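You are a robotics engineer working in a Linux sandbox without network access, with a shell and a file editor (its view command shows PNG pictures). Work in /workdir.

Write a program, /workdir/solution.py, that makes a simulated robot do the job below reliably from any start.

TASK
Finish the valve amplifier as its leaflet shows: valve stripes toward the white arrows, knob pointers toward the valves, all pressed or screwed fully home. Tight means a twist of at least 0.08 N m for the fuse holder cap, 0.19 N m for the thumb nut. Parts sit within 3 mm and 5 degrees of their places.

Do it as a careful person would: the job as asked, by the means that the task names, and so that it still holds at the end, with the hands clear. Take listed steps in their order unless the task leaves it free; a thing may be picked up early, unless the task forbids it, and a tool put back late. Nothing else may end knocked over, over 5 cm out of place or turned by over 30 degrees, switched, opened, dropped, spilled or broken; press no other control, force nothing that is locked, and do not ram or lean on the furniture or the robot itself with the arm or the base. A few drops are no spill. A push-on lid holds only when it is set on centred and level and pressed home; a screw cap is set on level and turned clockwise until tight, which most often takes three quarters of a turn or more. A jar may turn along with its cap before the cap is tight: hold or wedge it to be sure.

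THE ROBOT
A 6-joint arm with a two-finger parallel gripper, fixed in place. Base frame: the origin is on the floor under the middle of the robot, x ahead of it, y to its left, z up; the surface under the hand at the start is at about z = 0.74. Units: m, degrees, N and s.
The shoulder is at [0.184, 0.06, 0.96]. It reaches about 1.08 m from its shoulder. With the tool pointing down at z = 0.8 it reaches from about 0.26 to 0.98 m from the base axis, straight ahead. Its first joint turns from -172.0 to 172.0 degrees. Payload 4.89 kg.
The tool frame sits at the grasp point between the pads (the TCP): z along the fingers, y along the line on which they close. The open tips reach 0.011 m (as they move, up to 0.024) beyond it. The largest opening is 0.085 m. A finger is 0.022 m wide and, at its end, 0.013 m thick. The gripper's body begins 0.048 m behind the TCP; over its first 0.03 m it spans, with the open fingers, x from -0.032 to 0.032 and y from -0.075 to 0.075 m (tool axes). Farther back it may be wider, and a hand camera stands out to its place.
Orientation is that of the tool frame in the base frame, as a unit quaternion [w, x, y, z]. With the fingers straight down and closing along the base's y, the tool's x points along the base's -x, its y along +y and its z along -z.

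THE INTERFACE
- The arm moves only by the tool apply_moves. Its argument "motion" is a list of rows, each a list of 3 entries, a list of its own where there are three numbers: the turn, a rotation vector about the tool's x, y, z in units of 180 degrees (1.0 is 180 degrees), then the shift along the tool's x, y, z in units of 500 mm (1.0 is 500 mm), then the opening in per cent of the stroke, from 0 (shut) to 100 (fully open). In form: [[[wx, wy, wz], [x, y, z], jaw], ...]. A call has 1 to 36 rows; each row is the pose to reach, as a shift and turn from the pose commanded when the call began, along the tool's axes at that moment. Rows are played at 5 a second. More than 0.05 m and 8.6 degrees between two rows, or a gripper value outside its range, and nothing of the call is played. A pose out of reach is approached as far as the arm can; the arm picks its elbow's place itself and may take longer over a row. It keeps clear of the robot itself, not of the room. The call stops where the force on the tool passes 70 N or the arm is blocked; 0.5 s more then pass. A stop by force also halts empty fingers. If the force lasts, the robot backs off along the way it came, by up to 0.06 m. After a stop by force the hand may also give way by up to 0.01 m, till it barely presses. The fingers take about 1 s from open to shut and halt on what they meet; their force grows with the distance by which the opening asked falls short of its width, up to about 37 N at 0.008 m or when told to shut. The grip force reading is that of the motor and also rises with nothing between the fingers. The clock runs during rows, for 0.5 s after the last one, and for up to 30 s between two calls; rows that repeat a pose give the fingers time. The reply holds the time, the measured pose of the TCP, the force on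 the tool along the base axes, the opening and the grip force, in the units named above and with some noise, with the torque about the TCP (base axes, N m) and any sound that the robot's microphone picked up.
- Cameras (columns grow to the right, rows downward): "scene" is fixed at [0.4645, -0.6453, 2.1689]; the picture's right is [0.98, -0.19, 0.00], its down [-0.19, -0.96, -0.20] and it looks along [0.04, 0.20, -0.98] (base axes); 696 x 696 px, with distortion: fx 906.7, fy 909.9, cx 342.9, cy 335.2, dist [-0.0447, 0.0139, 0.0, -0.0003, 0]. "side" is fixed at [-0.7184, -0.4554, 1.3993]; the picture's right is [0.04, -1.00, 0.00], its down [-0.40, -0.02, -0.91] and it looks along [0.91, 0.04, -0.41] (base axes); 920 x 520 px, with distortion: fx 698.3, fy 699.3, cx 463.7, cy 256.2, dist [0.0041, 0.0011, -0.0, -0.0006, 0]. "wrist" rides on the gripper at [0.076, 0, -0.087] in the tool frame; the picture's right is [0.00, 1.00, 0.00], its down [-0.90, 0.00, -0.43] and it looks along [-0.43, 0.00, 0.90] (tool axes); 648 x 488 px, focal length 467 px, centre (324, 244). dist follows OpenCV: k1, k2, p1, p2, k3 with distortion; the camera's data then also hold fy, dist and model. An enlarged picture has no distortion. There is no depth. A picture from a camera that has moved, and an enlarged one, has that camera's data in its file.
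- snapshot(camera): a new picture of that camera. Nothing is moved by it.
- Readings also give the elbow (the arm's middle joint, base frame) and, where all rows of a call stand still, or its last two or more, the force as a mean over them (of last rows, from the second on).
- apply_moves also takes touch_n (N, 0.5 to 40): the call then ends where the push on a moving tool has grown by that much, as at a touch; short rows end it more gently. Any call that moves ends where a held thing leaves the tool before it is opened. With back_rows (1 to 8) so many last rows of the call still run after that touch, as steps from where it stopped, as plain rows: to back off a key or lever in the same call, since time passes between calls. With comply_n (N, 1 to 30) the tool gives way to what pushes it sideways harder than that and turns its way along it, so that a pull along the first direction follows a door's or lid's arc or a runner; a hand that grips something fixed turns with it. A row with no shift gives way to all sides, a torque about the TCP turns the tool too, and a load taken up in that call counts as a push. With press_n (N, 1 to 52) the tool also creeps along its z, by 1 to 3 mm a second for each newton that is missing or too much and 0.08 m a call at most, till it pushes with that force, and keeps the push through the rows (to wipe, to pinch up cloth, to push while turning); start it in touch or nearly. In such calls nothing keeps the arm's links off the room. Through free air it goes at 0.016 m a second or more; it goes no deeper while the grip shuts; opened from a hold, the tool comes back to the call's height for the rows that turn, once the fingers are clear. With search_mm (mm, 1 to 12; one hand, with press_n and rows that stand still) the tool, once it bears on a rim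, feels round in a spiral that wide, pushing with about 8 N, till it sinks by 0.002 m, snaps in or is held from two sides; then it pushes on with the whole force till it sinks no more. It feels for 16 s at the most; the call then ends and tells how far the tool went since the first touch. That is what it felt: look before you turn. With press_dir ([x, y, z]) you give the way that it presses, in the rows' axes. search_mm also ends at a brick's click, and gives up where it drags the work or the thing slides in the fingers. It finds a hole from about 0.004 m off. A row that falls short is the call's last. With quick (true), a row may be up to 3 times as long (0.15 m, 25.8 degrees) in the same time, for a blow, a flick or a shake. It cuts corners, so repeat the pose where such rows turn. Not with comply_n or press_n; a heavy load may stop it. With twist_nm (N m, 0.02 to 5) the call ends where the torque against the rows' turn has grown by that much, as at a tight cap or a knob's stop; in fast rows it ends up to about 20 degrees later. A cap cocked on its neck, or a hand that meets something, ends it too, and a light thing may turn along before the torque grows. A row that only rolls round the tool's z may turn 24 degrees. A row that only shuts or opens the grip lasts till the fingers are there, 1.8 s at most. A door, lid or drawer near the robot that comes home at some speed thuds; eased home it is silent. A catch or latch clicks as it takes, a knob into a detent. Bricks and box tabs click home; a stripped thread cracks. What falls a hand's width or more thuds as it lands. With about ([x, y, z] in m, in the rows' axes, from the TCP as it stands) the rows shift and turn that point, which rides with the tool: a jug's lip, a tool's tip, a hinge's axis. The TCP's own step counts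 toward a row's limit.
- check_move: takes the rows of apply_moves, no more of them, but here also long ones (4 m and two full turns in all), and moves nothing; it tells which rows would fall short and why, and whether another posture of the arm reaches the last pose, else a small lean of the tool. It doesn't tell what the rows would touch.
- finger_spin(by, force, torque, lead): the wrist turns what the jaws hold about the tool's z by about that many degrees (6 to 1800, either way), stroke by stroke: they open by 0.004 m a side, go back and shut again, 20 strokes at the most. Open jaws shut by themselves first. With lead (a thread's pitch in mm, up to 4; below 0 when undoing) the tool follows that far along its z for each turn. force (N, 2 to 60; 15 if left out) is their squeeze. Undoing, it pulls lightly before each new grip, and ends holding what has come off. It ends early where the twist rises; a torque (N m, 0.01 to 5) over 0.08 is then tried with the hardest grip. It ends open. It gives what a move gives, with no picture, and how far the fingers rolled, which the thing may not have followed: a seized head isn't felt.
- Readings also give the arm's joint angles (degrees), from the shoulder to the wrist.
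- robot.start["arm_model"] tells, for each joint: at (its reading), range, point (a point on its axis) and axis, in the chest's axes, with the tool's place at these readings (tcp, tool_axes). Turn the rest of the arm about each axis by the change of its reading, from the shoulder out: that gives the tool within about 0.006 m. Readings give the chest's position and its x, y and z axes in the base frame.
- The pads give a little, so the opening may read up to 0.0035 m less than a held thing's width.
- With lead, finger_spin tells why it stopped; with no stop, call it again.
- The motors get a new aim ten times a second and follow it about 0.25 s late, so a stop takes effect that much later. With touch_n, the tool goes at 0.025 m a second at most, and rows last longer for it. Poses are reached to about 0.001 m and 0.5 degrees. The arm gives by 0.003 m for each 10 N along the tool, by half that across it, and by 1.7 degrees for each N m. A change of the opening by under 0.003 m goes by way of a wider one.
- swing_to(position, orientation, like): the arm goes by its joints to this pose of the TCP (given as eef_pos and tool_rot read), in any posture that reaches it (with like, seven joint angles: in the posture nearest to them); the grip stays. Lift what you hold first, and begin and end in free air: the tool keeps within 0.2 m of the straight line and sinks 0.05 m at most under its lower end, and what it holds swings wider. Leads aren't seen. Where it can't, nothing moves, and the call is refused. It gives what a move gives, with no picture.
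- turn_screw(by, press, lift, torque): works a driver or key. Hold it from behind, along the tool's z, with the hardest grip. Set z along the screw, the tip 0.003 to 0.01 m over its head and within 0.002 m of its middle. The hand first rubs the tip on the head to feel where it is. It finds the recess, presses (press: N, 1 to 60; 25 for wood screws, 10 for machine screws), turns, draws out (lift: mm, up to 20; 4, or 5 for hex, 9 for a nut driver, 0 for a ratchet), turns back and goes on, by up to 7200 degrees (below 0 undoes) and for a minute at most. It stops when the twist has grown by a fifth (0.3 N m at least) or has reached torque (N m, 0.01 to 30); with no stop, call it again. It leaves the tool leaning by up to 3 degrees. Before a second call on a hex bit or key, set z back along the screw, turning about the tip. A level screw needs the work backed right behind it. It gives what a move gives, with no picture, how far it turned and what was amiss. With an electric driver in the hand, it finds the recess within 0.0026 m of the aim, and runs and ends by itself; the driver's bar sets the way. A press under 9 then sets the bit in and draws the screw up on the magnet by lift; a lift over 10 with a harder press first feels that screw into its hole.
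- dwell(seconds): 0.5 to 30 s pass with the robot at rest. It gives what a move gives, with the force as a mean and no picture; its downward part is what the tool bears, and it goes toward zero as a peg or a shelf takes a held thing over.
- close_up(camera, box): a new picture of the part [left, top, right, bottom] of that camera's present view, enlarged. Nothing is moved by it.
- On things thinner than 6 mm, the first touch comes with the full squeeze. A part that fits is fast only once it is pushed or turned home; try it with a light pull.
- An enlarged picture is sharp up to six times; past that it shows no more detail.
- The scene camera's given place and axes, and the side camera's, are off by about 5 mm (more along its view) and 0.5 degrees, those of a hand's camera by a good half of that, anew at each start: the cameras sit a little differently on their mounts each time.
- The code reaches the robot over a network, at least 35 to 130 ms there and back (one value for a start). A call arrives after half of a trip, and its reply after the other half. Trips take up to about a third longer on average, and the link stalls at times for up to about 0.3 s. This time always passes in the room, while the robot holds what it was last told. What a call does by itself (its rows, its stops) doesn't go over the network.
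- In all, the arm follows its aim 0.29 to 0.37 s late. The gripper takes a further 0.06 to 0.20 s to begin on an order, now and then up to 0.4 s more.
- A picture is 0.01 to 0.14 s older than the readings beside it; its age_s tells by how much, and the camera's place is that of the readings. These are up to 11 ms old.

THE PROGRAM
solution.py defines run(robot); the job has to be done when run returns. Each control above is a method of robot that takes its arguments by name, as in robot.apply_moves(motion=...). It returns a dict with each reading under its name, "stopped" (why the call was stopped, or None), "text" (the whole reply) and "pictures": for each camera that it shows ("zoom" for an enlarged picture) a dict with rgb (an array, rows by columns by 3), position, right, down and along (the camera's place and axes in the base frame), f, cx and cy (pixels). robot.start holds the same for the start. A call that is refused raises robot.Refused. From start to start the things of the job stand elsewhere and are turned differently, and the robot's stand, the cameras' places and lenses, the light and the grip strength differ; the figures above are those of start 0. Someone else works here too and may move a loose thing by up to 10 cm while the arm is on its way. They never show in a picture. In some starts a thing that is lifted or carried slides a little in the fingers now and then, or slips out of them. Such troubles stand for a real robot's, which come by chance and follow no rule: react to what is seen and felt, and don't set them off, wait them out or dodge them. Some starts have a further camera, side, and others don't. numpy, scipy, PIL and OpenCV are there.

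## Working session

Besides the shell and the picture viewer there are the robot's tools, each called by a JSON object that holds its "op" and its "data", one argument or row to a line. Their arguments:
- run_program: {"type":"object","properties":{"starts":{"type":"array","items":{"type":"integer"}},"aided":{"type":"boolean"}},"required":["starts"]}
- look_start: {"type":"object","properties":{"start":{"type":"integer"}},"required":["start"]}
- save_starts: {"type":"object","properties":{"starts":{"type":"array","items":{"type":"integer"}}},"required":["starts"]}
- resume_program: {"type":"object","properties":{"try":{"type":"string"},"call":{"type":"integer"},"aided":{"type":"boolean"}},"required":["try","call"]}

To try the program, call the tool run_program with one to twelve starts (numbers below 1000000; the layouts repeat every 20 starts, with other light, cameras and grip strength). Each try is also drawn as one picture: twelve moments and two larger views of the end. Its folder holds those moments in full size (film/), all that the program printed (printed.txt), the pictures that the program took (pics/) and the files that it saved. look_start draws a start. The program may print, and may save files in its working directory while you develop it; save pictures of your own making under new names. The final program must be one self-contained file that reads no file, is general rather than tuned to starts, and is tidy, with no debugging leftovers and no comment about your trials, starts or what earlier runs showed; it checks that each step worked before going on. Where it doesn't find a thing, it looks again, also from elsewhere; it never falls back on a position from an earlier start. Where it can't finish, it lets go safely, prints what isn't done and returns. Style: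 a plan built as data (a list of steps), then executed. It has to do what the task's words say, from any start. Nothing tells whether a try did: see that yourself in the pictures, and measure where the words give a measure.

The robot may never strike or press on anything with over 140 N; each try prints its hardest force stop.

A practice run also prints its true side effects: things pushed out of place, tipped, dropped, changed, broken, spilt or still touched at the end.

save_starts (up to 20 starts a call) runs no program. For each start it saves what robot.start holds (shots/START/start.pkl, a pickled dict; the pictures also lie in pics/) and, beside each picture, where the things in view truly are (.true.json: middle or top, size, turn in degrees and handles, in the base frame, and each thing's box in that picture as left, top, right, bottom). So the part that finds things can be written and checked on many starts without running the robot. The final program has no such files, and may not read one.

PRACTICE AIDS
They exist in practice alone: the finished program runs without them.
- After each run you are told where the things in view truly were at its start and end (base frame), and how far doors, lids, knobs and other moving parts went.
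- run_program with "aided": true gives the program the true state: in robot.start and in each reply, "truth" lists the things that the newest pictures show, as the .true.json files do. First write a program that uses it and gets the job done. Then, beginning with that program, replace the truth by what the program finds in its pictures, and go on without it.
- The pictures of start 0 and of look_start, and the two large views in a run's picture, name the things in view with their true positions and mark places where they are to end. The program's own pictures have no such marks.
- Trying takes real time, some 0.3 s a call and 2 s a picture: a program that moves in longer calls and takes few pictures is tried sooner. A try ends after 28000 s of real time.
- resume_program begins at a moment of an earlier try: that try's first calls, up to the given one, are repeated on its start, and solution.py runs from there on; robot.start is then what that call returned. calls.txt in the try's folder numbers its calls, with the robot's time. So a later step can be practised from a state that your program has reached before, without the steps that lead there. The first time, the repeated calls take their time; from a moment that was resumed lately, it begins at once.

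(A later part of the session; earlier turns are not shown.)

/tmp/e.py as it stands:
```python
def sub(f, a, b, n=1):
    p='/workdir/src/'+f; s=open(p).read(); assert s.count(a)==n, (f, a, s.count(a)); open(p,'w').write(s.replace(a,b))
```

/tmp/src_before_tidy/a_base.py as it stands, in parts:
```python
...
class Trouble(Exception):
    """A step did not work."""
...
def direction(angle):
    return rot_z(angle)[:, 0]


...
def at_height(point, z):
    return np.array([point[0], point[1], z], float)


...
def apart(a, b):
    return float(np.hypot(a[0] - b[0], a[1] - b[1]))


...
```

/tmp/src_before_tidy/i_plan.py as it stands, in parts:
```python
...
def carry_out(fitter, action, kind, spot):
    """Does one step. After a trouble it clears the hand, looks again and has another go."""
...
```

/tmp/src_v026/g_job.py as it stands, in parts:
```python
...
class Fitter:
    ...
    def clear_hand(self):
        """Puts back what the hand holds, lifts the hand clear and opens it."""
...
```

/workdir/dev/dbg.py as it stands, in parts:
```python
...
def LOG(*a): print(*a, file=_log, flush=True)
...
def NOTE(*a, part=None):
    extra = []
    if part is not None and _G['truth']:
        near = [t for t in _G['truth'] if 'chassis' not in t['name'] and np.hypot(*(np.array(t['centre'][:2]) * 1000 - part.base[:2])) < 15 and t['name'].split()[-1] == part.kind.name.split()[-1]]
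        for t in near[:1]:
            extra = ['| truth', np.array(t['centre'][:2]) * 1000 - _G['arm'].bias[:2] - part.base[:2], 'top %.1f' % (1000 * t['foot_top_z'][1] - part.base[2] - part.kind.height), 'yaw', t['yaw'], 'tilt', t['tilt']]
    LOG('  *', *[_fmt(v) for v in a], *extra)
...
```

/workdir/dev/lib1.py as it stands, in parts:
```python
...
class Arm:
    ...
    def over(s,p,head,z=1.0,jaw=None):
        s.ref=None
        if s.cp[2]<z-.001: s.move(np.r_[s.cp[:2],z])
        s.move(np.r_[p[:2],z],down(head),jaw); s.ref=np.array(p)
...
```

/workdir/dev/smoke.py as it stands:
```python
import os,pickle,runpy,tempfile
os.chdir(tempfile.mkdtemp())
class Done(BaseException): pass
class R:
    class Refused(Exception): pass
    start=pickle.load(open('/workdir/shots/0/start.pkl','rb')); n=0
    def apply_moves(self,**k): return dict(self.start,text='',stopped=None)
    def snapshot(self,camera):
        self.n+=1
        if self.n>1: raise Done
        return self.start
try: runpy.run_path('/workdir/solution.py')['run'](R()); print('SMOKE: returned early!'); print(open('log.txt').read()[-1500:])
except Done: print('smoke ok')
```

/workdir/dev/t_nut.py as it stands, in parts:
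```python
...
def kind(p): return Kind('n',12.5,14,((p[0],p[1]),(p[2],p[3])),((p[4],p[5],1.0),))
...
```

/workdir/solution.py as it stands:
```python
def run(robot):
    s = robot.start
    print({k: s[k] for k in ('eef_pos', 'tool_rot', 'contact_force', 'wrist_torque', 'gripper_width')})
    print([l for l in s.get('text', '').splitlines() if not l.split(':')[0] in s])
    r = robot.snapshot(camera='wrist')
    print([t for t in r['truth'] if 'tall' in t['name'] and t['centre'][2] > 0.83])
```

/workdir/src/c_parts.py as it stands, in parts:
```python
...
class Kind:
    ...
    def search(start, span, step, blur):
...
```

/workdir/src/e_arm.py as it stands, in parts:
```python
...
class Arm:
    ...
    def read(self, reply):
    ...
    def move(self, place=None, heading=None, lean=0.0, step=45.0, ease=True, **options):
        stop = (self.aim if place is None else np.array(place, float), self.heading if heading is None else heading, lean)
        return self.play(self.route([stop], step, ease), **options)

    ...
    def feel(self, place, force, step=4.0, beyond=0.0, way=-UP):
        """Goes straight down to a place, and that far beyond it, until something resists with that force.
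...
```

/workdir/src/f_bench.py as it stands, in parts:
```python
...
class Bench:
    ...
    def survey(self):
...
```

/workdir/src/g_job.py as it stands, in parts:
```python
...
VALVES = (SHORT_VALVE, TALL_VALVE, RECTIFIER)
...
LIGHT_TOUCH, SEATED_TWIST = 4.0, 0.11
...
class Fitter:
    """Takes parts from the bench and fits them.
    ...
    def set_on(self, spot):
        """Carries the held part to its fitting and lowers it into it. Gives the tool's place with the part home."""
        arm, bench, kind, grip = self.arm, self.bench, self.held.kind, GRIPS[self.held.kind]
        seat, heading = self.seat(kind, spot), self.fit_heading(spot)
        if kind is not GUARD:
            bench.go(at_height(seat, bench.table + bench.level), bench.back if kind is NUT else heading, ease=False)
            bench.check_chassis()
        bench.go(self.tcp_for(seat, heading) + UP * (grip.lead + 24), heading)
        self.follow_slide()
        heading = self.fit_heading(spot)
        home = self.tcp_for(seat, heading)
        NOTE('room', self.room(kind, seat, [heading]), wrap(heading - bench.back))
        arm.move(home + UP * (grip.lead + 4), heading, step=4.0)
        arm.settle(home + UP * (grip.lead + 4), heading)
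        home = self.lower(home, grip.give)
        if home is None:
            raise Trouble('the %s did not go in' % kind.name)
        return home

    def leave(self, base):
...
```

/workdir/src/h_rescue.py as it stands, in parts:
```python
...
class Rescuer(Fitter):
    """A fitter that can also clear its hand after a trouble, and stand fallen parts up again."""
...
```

```bash
cd /workdir && cat dev/dbg.py dev/x_plain.py build.sh /tmp/e.py
```

```text
import pickle, time, inspect as _inspect, traceback
np.set_printoptions(precision=1, suppress=True, linewidth=200)
_log = open('log.txt', 'w')
_G = {'n': 0, 'truth': None, 'bench': None}
def LOG(*a): print(*a, file=_log, flush=True)
def _fmt(v): return '%.2f' % v if isinstance(v, (float, np.floating)) else v
def _who(depth=2): return '<'.join(f.function for f in _inspect.stack(0)[depth:depth + 4] if f.function not in ('run', '<module>', '<listcomp>', '<lambda>', 'play', '_read', '_look'))
def NOTE(*a, part=None):
    extra = []
    if part is not None and _G['truth']:
        near = [t for t in _G['truth'] if 'chassis' not in t['name'] and np.hypot(*(np.array(t['centre'][:2]) * 1000 - part.base[:2])) < 15 and t['name'].split()[-1] == part.kind.name.split()[-1]]
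        for t in near[:1]:
            extra = ['| truth', np.array(t['centre'][:2]) * 1000 - _G['arm'].bias[:2] - part.base[:2], 'top %.1f' % (1000 * t['foot_top_z'][1] - part.base[2] - part.kind.height), 'yaw', t['yaw'], 'tilt', t['tilt']]
    LOG('  *', *[_fmt(v) for v in a], *extra)
_SKIP = ('clock','eef_pos','tool_rot','contact_force','wrist_torque','gripper_width','grip_force','joint angles','elbow','chest position','chest axes','mean force',"joints allow a turn about the tool's z of",'truth')
def SAY(a, tag):
    r = a.reply; extra = [l[:130] for l in r['text'].split('\n') if l.split(':')[0] not in _SKIP]
    b = _G['bench']; ch = b.chassis if b is not None else None
    p = ch.local(a.place) if ch is not None else a.place
    LOG(tag, 't', r['clock'], p, 'h %.1f' % wrap(bearing(a.axes[:, 1]) - 90 - (ch.yaw + 90 if ch is not None else 0)), 'F', np.array(r['contact_force']), 'Tz', r['wrist_torque'][2], 'w %.1f' % a.width, r['grip_force'], extra or '')
_read0, _look0, _bench0 = Arm.read, Arm.look, Bench.__init__
def _read(self, reply):
    new = reply is not getattr(self, 'reply', None)
    _read0(self, reply); _G['arm'] = self
    if new and not _G.get('quiet'): SAY(self, _who())
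class _Spy:
    def __init__(self, robot): self._r = robot
    def __getattr__(self, name):
        f = getattr(self._r, name)
        if name not in ('snapshot', 'close_up'): return f
        def g(**kw):
            r = f(**kw); _G['truth'] = r.get('truth'); return r
        return g
def _look(self, box=None):
    if not isinstance(self.robot, _Spy): self.robot = _Spy(self.robot)
    view = _look0(self, box); tag = _who()
    p = {k: v for k, v in view.picture.items() if k != 'rgb'}
    b = _G['bench']; ch = b.chassis
    _meta = open('meta%02d.pks' % (_G['n'] // 50), 'ab')
    pickle.dump(dict(p, png=cv2.imencode('.png', view.rgb)[1], tag=tag, tool=self.place.copy(), axes=self.axes.copy(), mount=self.mount.copy(), bias=self.bias.copy(), width=self.width, clock=self.reply['clock'], truth=_G['truth'], chassis=None if ch is None else (ch.origin, ch.yaw)), _meta); _meta.close()
    LOG('  # picture', _G['n'], tag); _G['n'] += 1
    return view
def _bench(self, arm): _bench0(self, arm); _G['bench'] = self
Arm.read, Arm.look, Bench.__init__ = _read, _look, _bench

def FORCE(kind): return False
_run = run
def run(robot):
    try: _run(robot)
    except Exception as e: LOG(traceback.format_exc()); print('failed', repr(e))
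#!/bin/bash
cd /workdir; cat src/*.py "$@" > solution.py; python3 -m py_compile solution.py && python3 -m pyflakes solution.py 2>/dev/null | grep -v "imported but\|redefinition" | head
python3 dev/smoke.py
def sub(f, a, b, n=1):
    p='/workdir/src/'+f; s=open(p).read(); assert s.count(a)==n, (f, a, s.count(a)); open(p,'w').write(s.replace(a,b))
```

```bash
cd /workdir && python3 - <<'EOF'
exec(open('/tmp/e.py').read())
sub('g_job.py','''        home = self.lower(home, grip.give)
        if home is None:
            raise Trouble('the %s did not go in' % kind.name)
        return home
''','''        felt = self.lower(home, grip.give)
        if felt is None:
            raise Trouble('the %s did not go in' % kind.name)
        if kind in VALVES and apart(felt, home) > 1.0 and STRAIGHTEN():
            return self.straighten(home, heading)
        return felt

    def straighten(self, home, heading):
        """Brings the hand back over the socket, since feeling for the way in tips a tall part over."""
        self.arm.move(at_height(home, self.arm.place[2]), heading, step=1.5, ease=False)
        return home
''')
EOF
cat > dev/x_tilt.py <<'EOF'

def FORCE(kind): return False
V = {'new': False, 'err': np.zeros(3)}
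def STRAIGHTEN(): return V['new']
_lower = Fitter.lower
def lower(self, home, give):
    # forces one search: either with the valve partly in, or from the socket's face
    arm = self.arm
    if self.held.kind not in VALVES or give == 7.0: return _lower(self, home, give)
    arm.heard = ''
    arm.move(arm.aim + V['err'])
    left = arm.feel(home + V['err'], LIGHT_TOUCH, 1.0, beyond=4.0)
    NOTE('lowered', self.held.kind.name, left, V['err'], arm.heard)
    if 'snap' in arm.heard: return home
    arm.search(8.0)
    NOTE('searched', arm.place - home, arm.heard)
    felt = at_height(arm.place, home[2])
    if arm.place[2] - home[2] < give or 'snap' in arm.heard: return felt
    heard = arm.heard
    return _lower(self, felt, give)
Fitter.lower = lower
def run(robot):
    seed = int(1e4 * abs(robot.start['eef_pos'][0] + robot.start['eef_pos'][1])); rng = np.random.default_rng(seed)
    f = Rescuer(robot); f.bench.survey()
    for i, step in enumerate(PLAN[:5]):
        V['new'] = bool((i + seed) % 2); V['err'] = direction(rng.uniform(0, 360)) * rng.choice([0.0, 1.5, 2.5])
        LOG('VARIANT', V['new'])
        try: carry_out(f, *step[:3])
        except Trouble as e: print(e); break
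    f.clear_hand()
_run = run
def run(robot):
    try: _run(robot)
    except Exception as e: LOG(traceback.format_exc()); print('failed', repr(e))
EOF
./build.sh dev/dbg.py dev/x_tilt.py
```

```text
smoke ok
```

{"op": "run_program", "data": {
  "starts": [0,1,2,3,4,5,6,7,8,9,10,11],
  "aided": true
}}

```text
start 0: the program ran to its end; ended at 801 s after 339 calls; force stops 0; side effects: none; picture: runs/037_start0/film.png
truly, at the start (base frame, m): amplifier chassis middle [0.527, -0.407, 0.841], turned -147.0 degrees; fuse middle [0.571, -0.081, 0.76], turned -133.0 degrees; valve guard middle [0.802, -0.134, 0.747], turned -41.0 degrees; short preamp valve middle [0.608, -0.117, 0.785], turned -118.0 degrees; valve shield can middle [0.42, -0.634, 0.782], turned -123.0 degrees; short preamp valve middle [0.69, -0.194, 0.785], turned -153.0 degrees; valve shield can middle [0.386, -0.705, 0.782], turned -139.0 degrees; tall power valve middle [0.649, -0.155, 0.796], turned -158.0 degrees; tall power valve middle [0.771, -0.271, 0.796], turned -123.0 degrees; bulbous rectifier valve middle [0.73, -0.232, 0.802], turned -103.0 degrees; pointer knob middle [0.305, -0.351, 0.749], turned -106.0 degrees; pointer knob middle [0.233, -0.644, 0.749], turned -138.0 degrees; pointer knob middle [0.232, -0.424, 0.749], turned -108.0 degrees; pointer knob middle [0.201, -0.57, 0.749], turned -71.0 degrees; lamp jewel middle [0.288, -0.406, 0.75], turned -127.0 degrees; fuse holder cap middle [0.292, -0.609, 0.755], turned -100.0 degrees
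truly, at the end (base frame, m): amplifier chassis middle [0.527, -0.407, 0.841], turned -147.0 degrees; fuse middle [0.571, -0.081, 0.76], turned -133.0 degrees; valve guard middle [0.802, -0.134, 0.747], turned -41.0 degrees; short preamp valve middle [0.611, -0.346, 0.842], turned -146.0 degrees; valve shield can middle [0.42, -0.634, 0.782], turned -123.0 degrees; short preamp valve middle [0.568, -0.375, 0.842], turned -146.0 degrees; valve shield can middle [0.386, -0.705, 0.782], turned -139.0 degrees; tall power valve middle [0.525, -0.403, 0.854], turned -148.0 degrees; tall power valve middle [0.481, -0.432, 0.853], turned -144.0 degrees; bulbous rectifier valve middle [0.439, -0.46, 0.859], turned -148.0 degrees; pointer knob middle [0.305, -0.351, 0.749], turned -106.0 degrees; pointer knob middle [0.233, -0.644, 0.749], turned -138.0 degrees; pointer knob middle [0.232, -0.424, 0.749], turned -108.0 degrees; pointer knob middle [0.201, -0.57, 0.749], turned -71.0 degrees; lamp jewel middle [0.288, -0.406, 0.75], turned -127.0 degrees; fuse holder cap middle [0.292, -0.609, 0.755], turned -100.0 degrees
short valve: the short valve did not sit right
short valve: the short valve did not sit right
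short valve: the short valve did not sit right

start 1: the program ran to its end; ended at 664 s after 276 calls; force stops 0; side effects: none; picture: runs/037_start1/film.png
truly, at the start (base frame, m): amplifier chassis middle [0.479, -0.37, 0.841], turned -128.0 degrees; fuse middle [0.565, -0.114, 0.76], turned -133.0 degrees; valve guard middle [0.808, -0.141, 0.747], turned -49.0 degrees; short preamp valve middle [0.603, -0.15, 0.785], turned -118.0 degrees; valve shield can middle [0.43, -0.686, 0.782], turned -146.0 degrees; short preamp valve middle [0.685, -0.226, 0.785], turned -153.0 degrees; valve shield can middle [0.364, -0.621, 0.782], turned -132.0 degrees; tall power valve middle [0.644, -0.188, 0.796], turned -158.0 degrees; tall power valve middle [0.767, -0.302, 0.796], turned -123.0 degrees; bulbous rectifier valve middle [0.726, -0.264, 0.802], turned -103.0 degrees; pointer knob middle [0.221, -0.425, 0.749], turned -105.0 degrees; pointer knob middle [0.157, -0.521, 0.749], turned -167.0 degrees; pointer knob middle [0.267, -0.531, 0.749], turned -114.0 degrees; pointer knob middle [0.201, -0.488, 0.749], turned -127.0 degrees; lamp jewel middle [0.304, -0.561, 0.75], turned -153.0 degrees; fuse holder cap middle [0.233, -0.629, 0.755], turned -144.0 degrees
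truly, at the end (base frame, m): amplifier chassis middle [0.479, -0.37, 0.841], turned -128.0 degrees; fuse middle [0.565, -0.114, 0.76], turned -133.0 degrees; valve guard middle [0.808, -0.141, 0.747], turned -49.0 degrees; short preamp valve middle [0.539, -0.285, 0.842], turned -128.0 degrees; valve shield can middle [0.43, -0.686, 0.782], turned -146.0 degrees; short preamp valve middle [0.507, -0.325, 0.842], turned -128.0 degrees; valve shield can middle [0.364, -0.621, 0.782], turned -132.0 degrees; tall power valve middle [0.475, -0.367, 0.853], turned -128.0 degrees; tall power valve middle [0.443, -0.407, 0.853], turned -126.0 degrees; bulbous rectifier valve middle [0.41, -0.447, 0.859], turned -131.0 degrees; pointer knob middle [0.221, -0.425, 0.749], turned -105.0 degrees; pointer knob middle [0.157, -0.521, 0.749], turned -167.0 degrees; pointer knob middle [0.267, -0.531, 0.749], turned -114.0 degrees; pointer knob middle [0.201, -0.488, 0.749], turned -127.0 degrees; lamp jewel middle [0.304, -0.561, 0.75], turned -153.0 degrees; fuse holder cap middle [0.233, -0.629, 0.755], turned -144.0 degrees
short valve: the short valve did not sit right
short valve: the short valve did not sit right

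start 2: the program ran to its end; ended at 402 s after 185 calls; force stops 0; side effects: none; picture: runs/037_start2/film.png
truly, at the start (base frame, m): amplifier chassis middle [0.474, -0.365, 0.841], turned -151.0 degrees; fuse middle [0.659, -0.169, 0.76], turned -134.0 degrees; valve guard middle [0.804, -0.163, 0.747], turned -37.0 degrees; short preamp valve middle [0.696, -0.205, 0.785], turned -119.0 degrees; valve shield can middle [0.398, -0.66, 0.782], turned -134.0 degrees; short preamp valve middle [0.777, -0.283, 0.785], turned -154.0 degrees; valve shield can middle [0.339, -0.711, 0.782], turned -118.0 degrees; tall power valve middle [0.737, -0.244, 0.796], turned -159.0 degrees; tall power valve middle [0.858, -0.36, 0.796], turned -124.0 degrees; bulbous rectifier valve middle [0.817, -0.321, 0.802], turned -104.0 degrees; pointer knob middle [0.219, -0.449, 0.749], turned -126.0 degrees; pointer knob middle [0.176, -0.477, 0.749], turned 171.0 degrees; pointer knob middle [0.266, -0.5, 0.749], turned -149.0 degrees; pointer knob middle [0.169, -0.542, 0.749], turned -108.0 degrees; lamp jewel middle [0.241, -0.536, 0.75], turned -116.0 degrees; fuse holder cap middle [0.28, -0.583, 0.755], turned -122.0 degrees
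truly, at the end (base frame, m): amplifier chassis middle [0.474, -0.365, 0.841], turned -151.0 degrees; fuse middle [0.659, -0.169, 0.76], turned -134.0 degrees; valve guard middle [0.804, -0.163, 0.747], turned -37.0 degrees; short preamp valve middle [0.562, -0.309, 0.842], turned -150.0 degrees; valve shield can middle [0.398, -0.66, 0.782], turned -134.0 degrees; short preamp valve middle [0.517, -0.335, 0.842], turned -151.0 degrees; valve shield can middle [0.339, -0.711, 0.782], turned -118.0 degrees; tall power valve middle [0.471, -0.36, 0.852], turned -150.0 degrees; tall power valve middle [0.426, -0.386, 0.853], turned -150.0 degrees; bulbous rectifier valve middle [0.38, -0.411, 0.859], turned -150.0 degrees; pointer knob middle [0.219, -0.449, 0.749], turned -126.0 degrees; pointer knob middle [0.176, -0.477, 0.749], turned 171.0 degrees; pointer knob middle [0.266, -0.5, 0.749], turned -149.0 degrees; pointer knob middle [0.169, -0.542, 0.749], turned -108.0 degrees; lamp jewel middle [0.241, -0.536, 0.75], turned -116.0 degrees; fuse holder cap middle [0.28, -0.583, 0.755], turned -122.0 degrees

start 3: the program ran to its end; ended at 829 s after 358 calls; force stops 0; side effects: none; picture: runs/037_start3/film.png
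truly, at the start (base frame, m): amplifier chassis middle [0.539, -0.305, 0.841], turned -97.0 degrees; fuse middle [0.48, -0.045, 0.76], turned -93.0 degrees; valve guard middle [0.549, 0.069, 0.747], turned -4.0 degrees; short preamp valve middle [0.532, -0.048, 0.785], turned -78.0 degrees; valve shield can middle [0.581, -0.643, 0.782], turned -94.0 degrees; short preamp valve middle [0.644, -0.053, 0.785], turned -113.0 degrees; valve shield can middle [0.695, -0.551, 0.782], turned -117.0 degrees; tall power valve middle [0.588, -0.05, 0.796], turned -118.0 degrees; tall power valve middle [0.756, -0.059, 0.796], turned -83.0 degrees; bulbous rectifier valve middle [0.7, -0.056, 0.802], turned -63.0 degrees; pointer knob middle [0.522, -0.631, 0.749], turned -57.0 degrees; pointer knob middle [0.394, -0.524, 0.749], turned -93.0 degrees; pointer knob middle [0.44, -0.591, 0.749], turned -103.0 degrees; pointer knob middle [0.414, -0.659, 0.749], turned -52.0 degrees; lamp jewel middle [0.507, -0.566, 0.75], turned -63.0 degrees; fuse holder cap middle [0.521, -0.688, 0.755], turned -109.0 degrees
truly, at the end (base frame, m): amplifier chassis middle [0.539, -0.305, 0.841], turned -97.0 degrees; fuse middle [0.48, -0.045, 0.76], turned -93.0 degrees; valve guard middle [0.549, 0.069, 0.747], turned -4.0 degrees; short preamp valve middle [0.53, -0.047, 0.785], turned -35.0 degrees; valve shield can middle [0.581, -0.643, 0.782], turned -94.0 degrees; short preamp valve middle [0.644, -0.053, 0.785], turned -113.0 degrees; valve shield can middle [0.695, -0.551, 0.782], turned -117.0 degrees; tall power valve middle [0.588, -0.05, 0.796], turned -118.0 degrees; tall power valve middle [0.756, -0.059, 0.796], turned -83.0 degrees; bulbous rectifier valve middle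 [0.7, -0.056, 0.802], turned -63.0 degrees; pointer knob middle [0.522, -0.631, 0.749], turned -57.0 degrees; pointer knob middle [0.394, -0.524, 0.749], turned -93.0 degrees; pointer knob middle [0.44, -0.591, 0.749], turned -103.0 degrees; pointer knob middle [0.414, -0.659, 0.749], turned -52.0 degrees; lamp jewel middle [0.507, -0.566, 0.75], turned -63.0 degrees; fuse holder cap middle [0.521, -0.688, 0.755], turned -109.0 degrees
short valve: the short valve did not sit right
short valve: the short valve did not sit right
short valve: the short valve did not sit right
short valve: the short valve did not sit right
short valve: the short valve did not sit right
short valve: the short valve did not sit right
the short valve could not be fitted

start 4: the program ran to its end; ended at 848 s after 347 calls; force stops 0; side effects: none; picture: runs/037_start4/film.png
truly, at the start (base frame, m): amplifier chassis middle [0.541, -0.396, 0.841], turned -135.0 degrees; fuse middle [0.596, -0.121, 0.76], turned -134.0 degrees; valve guard middle [0.779, -0.186, 0.747], turned -46.0 degrees; short preamp valve middle [0.634, -0.158, 0.785], turned -119.0 degrees; valve shield can middle [0.409, -0.658, 0.782], turned -145.0 degrees; short preamp valve middle [0.714, -0.236, 0.785], turned -154.0 degrees; valve shield can middle [0.396, -0.738, 0.782], turned -101.0 degrees; tall power valve middle [0.674, -0.197, 0.796], turned -159.0 degrees; tall power valve middle [0.794, -0.314, 0.796], turned -124.0 degrees; bulbous rectifier valve middle [0.754, -0.275, 0.802], turned -104.0 degrees; pointer knob middle [0.333, -0.405, 0.749], turned -88.0 degrees; pointer knob middle [0.349, -0.508, 0.749], turned -145.0 degrees; pointer knob middle [0.244, -0.42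, 0.749], turned -155.0 degrees; pointer knob middle [0.216, -0.491, 0.749], turned -124.0 degrees; lamp jewel middle [0.287, -0.581, 0.75], turned -160.0 degrees; fuse holder cap middle [0.241, -0.645, 0.755], turned -155.0 degrees
truly, at the end (base frame, m): amplifier chassis middle [0.541, -0.396, 0.841], turned -135.0 degrees; fuse middle [0.596, -0.121, 0.76], turned -134.0 degrees; valve guard middle [0.779, -0.186, 0.747], turned -46.0 degrees; short preamp valve middle [0.634, -0.156, 0.785], turned -80.0 degrees; valve shield can middle [0.409, -0.658, 0.782], turned -145.0 degrees; short preamp valve middle [0.714, -0.236, 0.785], turned -154.0 degrees; valve shield can middle [0.396, -0.738, 0.782], turned -101.0 degrees; tall power valve middle [0.674, -0.197, 0.796], turned -159.0 degrees; tall power valve middle [0.794, -0.314, 0.796], turned -124.0 degrees; bulbous rectifier valve middle [0.754, -0.275, 0.802], turned -104.0 degrees; pointer knob middle [0.333, -0.405, 0.749], turned -88.0 degrees; pointer knob middle [0.349, -0.508, 0.749], turned -145.0 degrees; pointer knob middle [0.244, -0.42, 0.749], turned -155.0 degrees; pointer knob middle [0.216, -0.491, 0.749], turned -124.0 degrees; lamp jewel middle [0.287, -0.581, 0.75], turned -160.0 degrees; fuse holder cap middle [0.241, -0.645, 0.755], turned -155.0 degrees
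short valve: the short valve did not sit right
short valve: the short valve did not sit right
short valve: the short valve did not sit right
short valve: the short valve did not sit right
short valve: the short valve did not sit right
short valve: the short valve did not sit right
the short valve could not be fitted

start 5: the program ran to its end; ended at 534 s after 217 calls; force stops 0; side effects: none; picture: runs/037_start5/film.png
truly, at the start (base frame, m): amplifier chassis middle [0.487, -0.402, 0.841], turned -127.0 degrees; fuse middle [0.59, -0.12, 0.76], turned -132.0 degrees; valve guard middle [0.792, -0.144, 0.747], turned -49.0 degrees; short preamp valve middle [0.628, -0.154, 0.785], turned -117.0 degrees; valve shield can middle [0.505, -0.616, 0.782], turned -122.0 degrees; short preamp valve middle [0.712, -0.229, 0.785], turned -152.0 degrees; valve shield can middle [0.403, -0.738, 0.782], turned -143.0 degrees; tall power valve middle [0.67, -0.191, 0.796], turned -157.0 degrees; tall power valve middle [0.796, -0.303, 0.796], turned -122.0 degrees; bulbous rectifier valve middle [0.754, -0.266, 0.802], turned -102.0 degrees; pointer knob middle [0.211, -0.471, 0.749], turned -100.0 degrees; pointer knob middle [0.151, -0.526, 0.749], turned -177.0 degrees; pointer knob middle [0.266, -0.498, 0.749], turned -127.0 degrees; pointer knob middle [0.181, -0.58, 0.749], turned -89.0 degrees; lamp jewel middle [0.394, -0.625, 0.75], turned -144.0 degrees; fuse holder cap middle [0.265, -0.602, 0.755], turned -146.0 degrees
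truly, at the end (base frame, m): amplifier chassis middle [0.487, -0.402, 0.841], turned -127.0 degrees; fuse middle [0.59, -0.12, 0.76], turned -132.0 degrees; valve guard middle [0.792, -0.144, 0.747], turned -49.0 degrees; short preamp valve middle [0.545, -0.316, 0.842], turned -126.0 degrees; valve shield can middle [0.505, -0.616, 0.782], turned -122.0 degrees; short preamp valve middle [0.514, -0.357, 0.842], turned -124.0 degrees; valve shield can middle [0.403, -0.738, 0.782], turned -143.0 degrees; tall power valve middle [0.483, -0.4, 0.854], turned -128.0 degrees; tall power valve middle [0.451, -0.441, 0.853], turned -127.0 degrees; bulbous rectifier valve middle [0.42, -0.48, 0.859], turned -130.0 degrees; pointer knob middle [0.211, -0.471, 0.749], turned -100.0 degrees; pointer knob middle [0.151, -0.526, 0.749], turned -177.0 degrees; pointer knob middle [0.266, -0.498, 0.749], turned -127.0 degrees; pointer knob middle [0.181, -0.58, 0.749], turned -89.0 degrees; lamp jewel middle [0.394, -0.625, 0.75], turned -144.0 degrees; fuse holder cap middle [0.265, -0.602, 0.755], turned -146.0 degrees
rectifier valve: the rectifier valve did not sit right

start 6: the program ran to its end; ended at 635 s after 280 calls; force stops 0; side effects: none; picture: runs/037_start6/film.png
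truly, at the start (base frame, m): amplifier chassis middle [0.456, -0.344, 0.841], turned -133.0 degrees; fuse middle [0.627, -0.123, 0.76], turned -137.0 degrees; valve guard middle [0.762, -0.118, 0.747], turned -43.0 degrees; short preamp valve middle [0.663, -0.161, 0.785], turned -122.0 degrees; valve shield can middle [0.318, -0.653, 0.782], turned -146.0 degrees; short preamp valve middle [0.739, -0.243, 0.785], turned -157.0 degrees; valve shield can middle [0.33, -0.744, 0.782], turned -160.0 degrees; tall power valve middle [0.701, -0.202, 0.796], turned -162.0 degrees; tall power valve middle [0.816, -0.324, 0.796], turned -127.0 degrees; bulbous rectifier valve middle [0.778, -0.283, 0.802], turned -107.0 degrees; pointer knob middle [0.218, -0.426, 0.749], turned -93.0 degrees; pointer knob middle [0.267, -0.469, 0.749], turned 160.0 degrees; pointer knob middle [0.305, -0.511, 0.749], turned -115.0 degrees; pointer knob middle [0.2, -0.542, 0.749], turned -113.0 degrees; lamp jewel middle [0.293, -0.561, 0.75], turned -137.0 degrees; fuse holder cap middle [0.374, -0.562, 0.755], turned -129.0 degrees
truly, at the end (base frame, m): amplifier chassis middle [0.456, -0.344, 0.841], turned -133.0 degrees; fuse middle [0.627, -0.123, 0.76], turned -137.0 degrees; valve guard middle [0.762, -0.118, 0.747], turned -43.0 degrees; short preamp valve middle [0.524, -0.265, 0.842], turned -134.0 degrees; valve shield can middle [0.318, -0.653, 0.782], turned -146.0 degrees; short preamp valve middle [0.488, -0.302, 0.842], turned -134.0 degrees; valve shield can middle [0.33, -0.744, 0.782], turned -160.0 degrees; tall power valve middle [0.453, -0.34, 0.853], turned -133.0 degrees; tall power valve middle [0.417, -0.378, 0.853], turned -131.0 degrees; bulbous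 rectifier valve middle [0.381, -0.416, 0.859], turned -133.0 degrees; pointer knob middle [0.218, -0.426, 0.749], turned -93.0 degrees; pointer knob middle [0.267, -0.469, 0.749], turned 160.0 degrees; pointer knob middle [0.305, -0.511, 0.749], turned -115.0 degrees; pointer knob middle [0.2, -0.542, 0.749], turned -113.0 degrees; lamp jewel middle [0.293, -0.561, 0.75], turned -137.0 degrees; fuse holder cap middle [0.374, -0.562, 0.755], turned -129.0 degrees
short valve: the short valve did not sit right
short valve: the short valve did not sit right

start 7: the program ran to its end; ended at 1173 s after 518 calls; force stops 0; side effects: none; picture: runs/037_start7/film.png
truly, at the start (base frame, m): amplifier chassis middle [0.5, -0.395, 0.841], turned -147.0 degrees; fuse middle [0.582, -0.114, 0.76], turned -137.0 degrees; valve guard middle [0.798, -0.153, 0.747], turned -53.0 degrees; short preamp valve middle [0.618, -0.152, 0.785], turned -122.0 degrees; valve shield can middle [0.312, -0.645, 0.782], turned -138.0 degrees; short preamp valve middle [0.695, -0.233, 0.785], turned -157.0 degrees; valve shield can middle [0.378, -0.68, 0.782], turned -128.0 degrees; tall power valve middle [0.657, -0.193, 0.796], turned -162.0 degrees; tall power valve middle [0.772, -0.315, 0.796], turned -127.0 degrees; bulbous rectifier valve middle [0.734, -0.274, 0.802], turned -107.0 degrees; pointer knob middle [0.22, -0.462, 0.749], turned -93.0 degrees; pointer knob middle [0.179, -0.54, 0.749], turned -161.0 degrees; pointer knob middle [0.282, -0.523, 0.749], turned -147.0 degrees; pointer knob middle [0.245, -0.579, 0.749], turned -106.0 degrees; lamp jewel middle [0.335, -0.564, 0.75], turned -140.0 degrees; fuse holder cap middle [0.271, -0.616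, 0.755], turned -140.0 degrees
truly, at the end (base frame, m): amplifier chassis middle [0.5, -0.395, 0.841], turned -147.0 degrees; valve guard middle [0.798, -0.153, 0.747], turned -53.0 degrees; short preamp valve middle [0.584, -0.334, 0.842], turned -147.0 degrees; valve shield can middle [0.312, -0.645, 0.782], turned -138.0 degrees; short preamp valve middle [0.541, -0.362, 0.842], turned -146.0 degrees; valve shield can middle [0.378, -0.68, 0.782], turned -128.0 degrees; tall power valve middle [0.497, -0.39, 0.853], turned -147.0 degrees; tall power valve middle [0.454, -0.42, 0.853], turned -144.0 degrees; bulbous rectifier valve middle [0.412, -0.447, 0.859], turned -148.0 degrees; pointer knob middle [0.22, -0.462, 0.749], turned -93.0 degrees; pointer knob middle [0.179, -0.54, 0.749], turned -161.0 degrees; pointer knob middle [0.282, -0.523, 0.749], turned -147.0 degrees; pointer knob middle [0.245, -0.579, 0.749], turned -106.0 degrees; lamp jewel middle [0.335, -0.564, 0.75], turned -140.0 degrees; fuse holder cap middle [0.271, -0.616, 0.755], turned -140.0 degrees; thumb nut middle [0.368, -0.616, 0.747], turned -137.0 degrees
tall valve: the tall valve did not sit right
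tall valve: the tall valve did not sit right
tall valve: the tall valve did not sit right
tall valve: the tall valve did not sit right
tall valve: the tall valve did not sit right
tall valve: the tall valve did not sit right

start 8: the program ran to its end; ended at 417 s after 183 calls; force stops 0; side effects: none; picture: runs/037_start8/film.png
truly, at the start (base frame, m): amplifier chassis middle [0.463, -0.331, 0.841], turned -141.0 degrees; fuse middle [0.618, -0.128, 0.76], turned -136.0 degrees; valve guard middle [0.767, -0.101, 0.747], turned -51.0 degrees; short preamp valve middle [0.654, -0.166, 0.785], turned -121.0 degrees; valve shield can middle [0.392, -0.643, 0.782], turned -127.0 degrees; short preamp valve middle [0.731, -0.247, 0.785], turned -156.0 degrees; valve shield can middle [0.333, -0.692, 0.782], turned -162.0 degrees; tall power valve middle [0.693, -0.207, 0.796], turned -161.0 degrees; tall power valve middle [0.808, -0.328, 0.796], turned -126.0 degrees; bulbous rectifier valve middle [0.77, -0.288, 0.802], turned -106.0 degrees; pointer knob middle [0.252, -0.465, 0.749], turned -107.0 degrees; pointer knob middle [0.202, -0.612, 0.749], turned -174.0 degrees; pointer knob middle [0.35, -0.59, 0.749], turned -125.0 degrees; pointer knob middle [0.175, -0.538, 0.749], turned -75.0 degrees; lamp jewel middle [0.299, -0.479, 0.75], turned -140.0 degrees; fuse holder cap middle [0.28, -0.666, 0.755], turned -115.0 degrees
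truly, at the end (base frame, m): amplifier chassis middle [0.463, -0.331, 0.841], turned -141.0 degrees; fuse middle [0.618, -0.128, 0.76], turned -136.0 degrees; valve guard middle [0.767, -0.101, 0.747], turned -51.0 degrees; short preamp valve middle [0.541, -0.261, 0.842], turned -141.0 degrees; valve shield can middle [0.392, -0.643, 0.782], turned -127.0 degrees; short preamp valve middle [0.5, -0.294, 0.842], turned -137.0 degrees; valve shield can middle [0.333, -0.692, 0.782], turned -162.0 degrees; tall power valve middle [0.461, -0.327, 0.853], turned -142.0 degrees; tall power valve middle [0.42, -0.36, 0.853], turned -138.0 degrees; bulbous rectifier valve middle [0.378, -0.393, 0.859], turned -142.0 degrees; pointer knob middle [0.252, -0.465, 0.749], turned -107.0 degrees; pointer knob middle [0.202, -0.612, 0.749], turned -174.0 degrees; pointer knob middle [0.35, -0.59, 0.749], turned -125.0 degrees; pointer knob middle [0.175, -0.538, 0.749], turned -75.0 degrees; lamp jewel middle [0.299, -0.479, 0.75], turned -140.0 degrees; fuse holder cap middle [0.28, -0.666, 0.755], turned -115.0 degrees

start 9: the program ran to its end; ended at 1692 s after 723 calls; force stops 0; side effects: none; picture: runs/037_start9/film.png
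truly, at the start (base frame, m): amplifier chassis middle [0.483, -0.394, 0.841], turned -134.0 degrees; fuse middle [0.54, -0.119, 0.76], turned -130.0 degrees; valve guard middle [0.839, -0.219, 0.747], turned -56.0 degrees; short preamp valve middle [0.58, -0.153, 0.785], turned -115.0 degrees; valve shield can middle [0.396, -0.644, 0.782], turned -130.0 degrees; short preamp valve middle [0.666, -0.224, 0.785], turned -150.0 degrees; valve shield can middle [0.369, -0.756, 0.782], turned -148.0 degrees; tall power valve middle [0.623, -0.189, 0.796], turned -155.0 degrees; tall power valve middle [0.752, -0.296, 0.796], turned -120.0 degrees; bulbous rectifier valve middle [0.709, -0.26, 0.802], turned -100.0 degrees; pointer knob middle [0.225, -0.489, 0.749], turned -114.0 degrees; pointer knob middle [0.247, -0.439, 0.749], turned 167.0 degrees; pointer knob middle [0.285, -0.407, 0.749], turned -105.0 degrees; pointer knob middle [0.264, -0.635, 0.749], turned -86.0 degrees; lamp jewel middle [0.317, -0.525, 0.75], turned -129.0 degrees; fuse holder cap middle [0.31, -0.608, 0.755], turned -108.0 degrees
truly, at the end (base frame, m): amplifier chassis middle [0.483, -0.394, 0.841], turned -134.0 degrees; fuse middle [0.54, -0.119, 0.76], turned -130.0 degrees; valve guard middle [0.839, -0.219, 0.747], turned -56.0 degrees; short preamp valve middle [0.551, -0.316, 0.842], turned -131.0 degrees; valve shield can middle [0.396, -0.644, 0.782], turned -130.0 degrees; short preamp valve middle [0.515, -0.353, 0.842], turned -134.0 degrees; valve shield can middle [0.369, -0.756, 0.782], turned -148.0 degrees; tall power valve middle [0.479, -0.391, 0.853], turned -132.0 degrees; tall power valve middle [0.443, -0.43, 0.853], turned -130.0 degrees; bulbous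 rectifier valve middle [0.407, -0.465, 0.859], turned -135.0 degrees; pointer knob middle [0.225, -0.489, 0.749], turned -114.0 degrees; pointer knob middle [0.247, -0.439, 0.749], turned 167.0 degrees; pointer knob middle [0.285, -0.407, 0.749], turned -105.0 degrees; pointer knob middle [0.264, -0.635, 0.749], turned -86.0 degrees; lamp jewel middle [0.317, -0.525, 0.75], turned -129.0 degrees; fuse holder cap middle [0.31, -0.608, 0.755], turned -108.0 degrees
short valve: the short valve did not sit right
short valve: the short valve did not sit right
short valve: the short valve did not sit right
short valve: the short valve did not sit right
short valve: the short valve did not sit right
short valve: the short valve did not sit right
short valve: the short valve did not sit right
short valve: the short valve did not sit right
tall valve: the tall valve did not sit right
tall valve: the tall valve did not sit right

start 10: the program ran to its end; ended at 816 s after 331 calls; force stops 0; side effects: none; picture: runs/037_start10/film.png
truly, at the start (base frame, m): amplifier chassis middle [0.476, -0.328, 0.841], turned -138.0 degrees; fuse middle [0.569, -0.076, 0.76], turned -134.0 degrees; valve guard middle [0.762, -0.097, 0.747], turned -40.0 degrees; short preamp valve middle [0.606, -0.113, 0.785], turned -119.0 degrees; valve shield can middle [0.415, -0.631, 0.782], turned -151.0 degrees; short preamp valve middle [0.687, -0.191, 0.785], turned -154.0 degrees; valve shield can middle [0.281, -0.694, 0.782], turned -157.0 degrees; tall power valve middle [0.646, -0.152, 0.796], turned -159.0 degrees; tall power valve middle [0.767, -0.269, 0.796], turned -124.0 degrees; bulbous rectifier valve middle [0.727, -0.23, 0.802], turned -104.0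 degrees; pointer knob middle [0.282, -0.443, 0.749], turned -133.0 degrees; pointer knob middle [0.217, -0.492, 0.749], turned 164.0 degrees; pointer knob middle [0.399, -0.554, 0.749], turned -140.0 degrees; pointer knob middle [0.302, -0.503, 0.749], turned -73.0 degrees; lamp jewel middle [0.465, -0.562, 0.75], turned -134.0 degrees; fuse holder cap middle [0.367, -0.602, 0.755], turned -169.0 degrees
truly, at the end (base frame, m): amplifier chassis middle [0.476, -0.328, 0.841], turned -138.0 degrees; fuse middle [0.569, -0.076, 0.76], turned -134.0 degrees; valve guard middle [0.762, -0.097, 0.747], turned -40.0 degrees; short preamp valve middle [0.607, -0.112, 0.785], turned -83.0 degrees; valve shield can middle [0.415, -0.631, 0.782], turned -151.0 degrees; short preamp valve middle [0.686, -0.191, 0.785], turned -154.0 degrees; valve shield can middle [0.281, -0.694, 0.782], turned -157.0 degrees; tall power valve middle [0.646, -0.152, 0.796], turned -159.0 degrees; tall power valve middle [0.767, -0.269, 0.796], turned -124.0 degrees; bulbous rectifier valve middle [0.727, -0.23, 0.802], turned -104.0 degrees; pointer knob middle [0.282, -0.443, 0.749], turned -133.0 degrees; pointer knob middle [0.217, -0.492, 0.749], turned 164.0 degrees; pointer knob middle [0.399, -0.554, 0.749], turned -140.0 degrees; pointer knob middle [0.302, -0.503, 0.749], turned -73.0 degrees; lamp jewel middle [0.465, -0.562, 0.75], turned -134.0 degrees; fuse holder cap middle [0.367, -0.602, 0.755], turned -169.0 degrees
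short valve: the short valve did not sit right
short valve: the short valve did not sit right
short valve: the short valve did not sit right
short valve: the short valve did not sit right
short valve: the short valve did not sit right
short valve: the short valve did not sit right
the short valve could not be fitted

start 11: the program ran to its end; ended at 550 s after 231 calls; force stops 0; side effects: none; picture: runs/037_start11/film.png
truly, at the start (base frame, m): amplifier chassis middle [0.513, -0.4, 0.841], turned -140.0 degrees; fuse middle [0.619, -0.133, 0.76], turned -135.0 degrees; valve guard middle [0.814, -0.169, 0.747], turned -45.0 degrees; short preamp valve middle [0.656, -0.17, 0.785], turned -120.0 degrees; valve shield can middle [0.413, -0.637, 0.782], turned -149.0 degrees; short preamp valve middle [0.735, -0.249, 0.785], turned -155.0 degrees; valve shield can middle [0.294, -0.712, 0.782], turned -146.0 degrees; tall power valve middle [0.695, -0.209, 0.796], turned -160.0 degrees; tall power valve middle [0.813, -0.329, 0.796], turned -125.0 degrees; bulbous rectifier valve middle [0.774, -0.289, 0.802], turned -105.0 degrees; pointer knob middle [0.234, -0.475, 0.749], turned -151.0 degrees; pointer knob middle [0.173, -0.598, 0.749], turned -146.0 degrees; pointer knob middle [0.294, -0.383, 0.749], turned -96.0 degrees; pointer knob middle [0.164, -0.495, 0.749], turned -116.0 degrees; lamp jewel middle [0.324, -0.558, 0.75], turned -130.0 degrees; fuse holder cap middle [0.309, -0.642, 0.755], turned -116.0 degrees
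truly, at the end (base frame, m): amplifier chassis middle [0.513, -0.4, 0.841], turned -140.0 degrees; fuse middle [0.619, -0.133, 0.76], turned -135.0 degrees; valve guard middle [0.814, -0.169, 0.747], turned -45.0 degrees; short preamp valve middle [0.589, -0.329, 0.842], turned -139.0 degrees; valve shield can middle [0.413, -0.637, 0.782], turned -149.0 degrees; short preamp valve middle [0.55, -0.362, 0.842], turned -138.0 degrees; valve shield can middle [0.294, -0.712, 0.782], turned -146.0 degrees; tall power valve middle [0.51, -0.396, 0.853], turned -140.0 degrees; tall power valve middle [0.469, -0.429, 0.854], turned -138.0 degrees; bulbous rectifier valve middle [0.43, -0.462, 0.859], turned -142.0 degrees; pointer knob middle [0.234, -0.475, 0.749], turned -151.0 degrees; pointer knob middle [0.173, -0.598, 0.749], turned -146.0 degrees; pointer knob middle [0.294, -0.383, 0.749], turned -96.0 degrees; pointer knob middle [0.164, -0.495, 0.749], turned -116.0 degrees; lamp jewel middle [0.324, -0.558, 0.75], turned -130.0 degrees; fuse holder cap middle [0.309, -0.642, 0.755], turned -116.0 degrees
tall valve: the tall valve did not sit right
```

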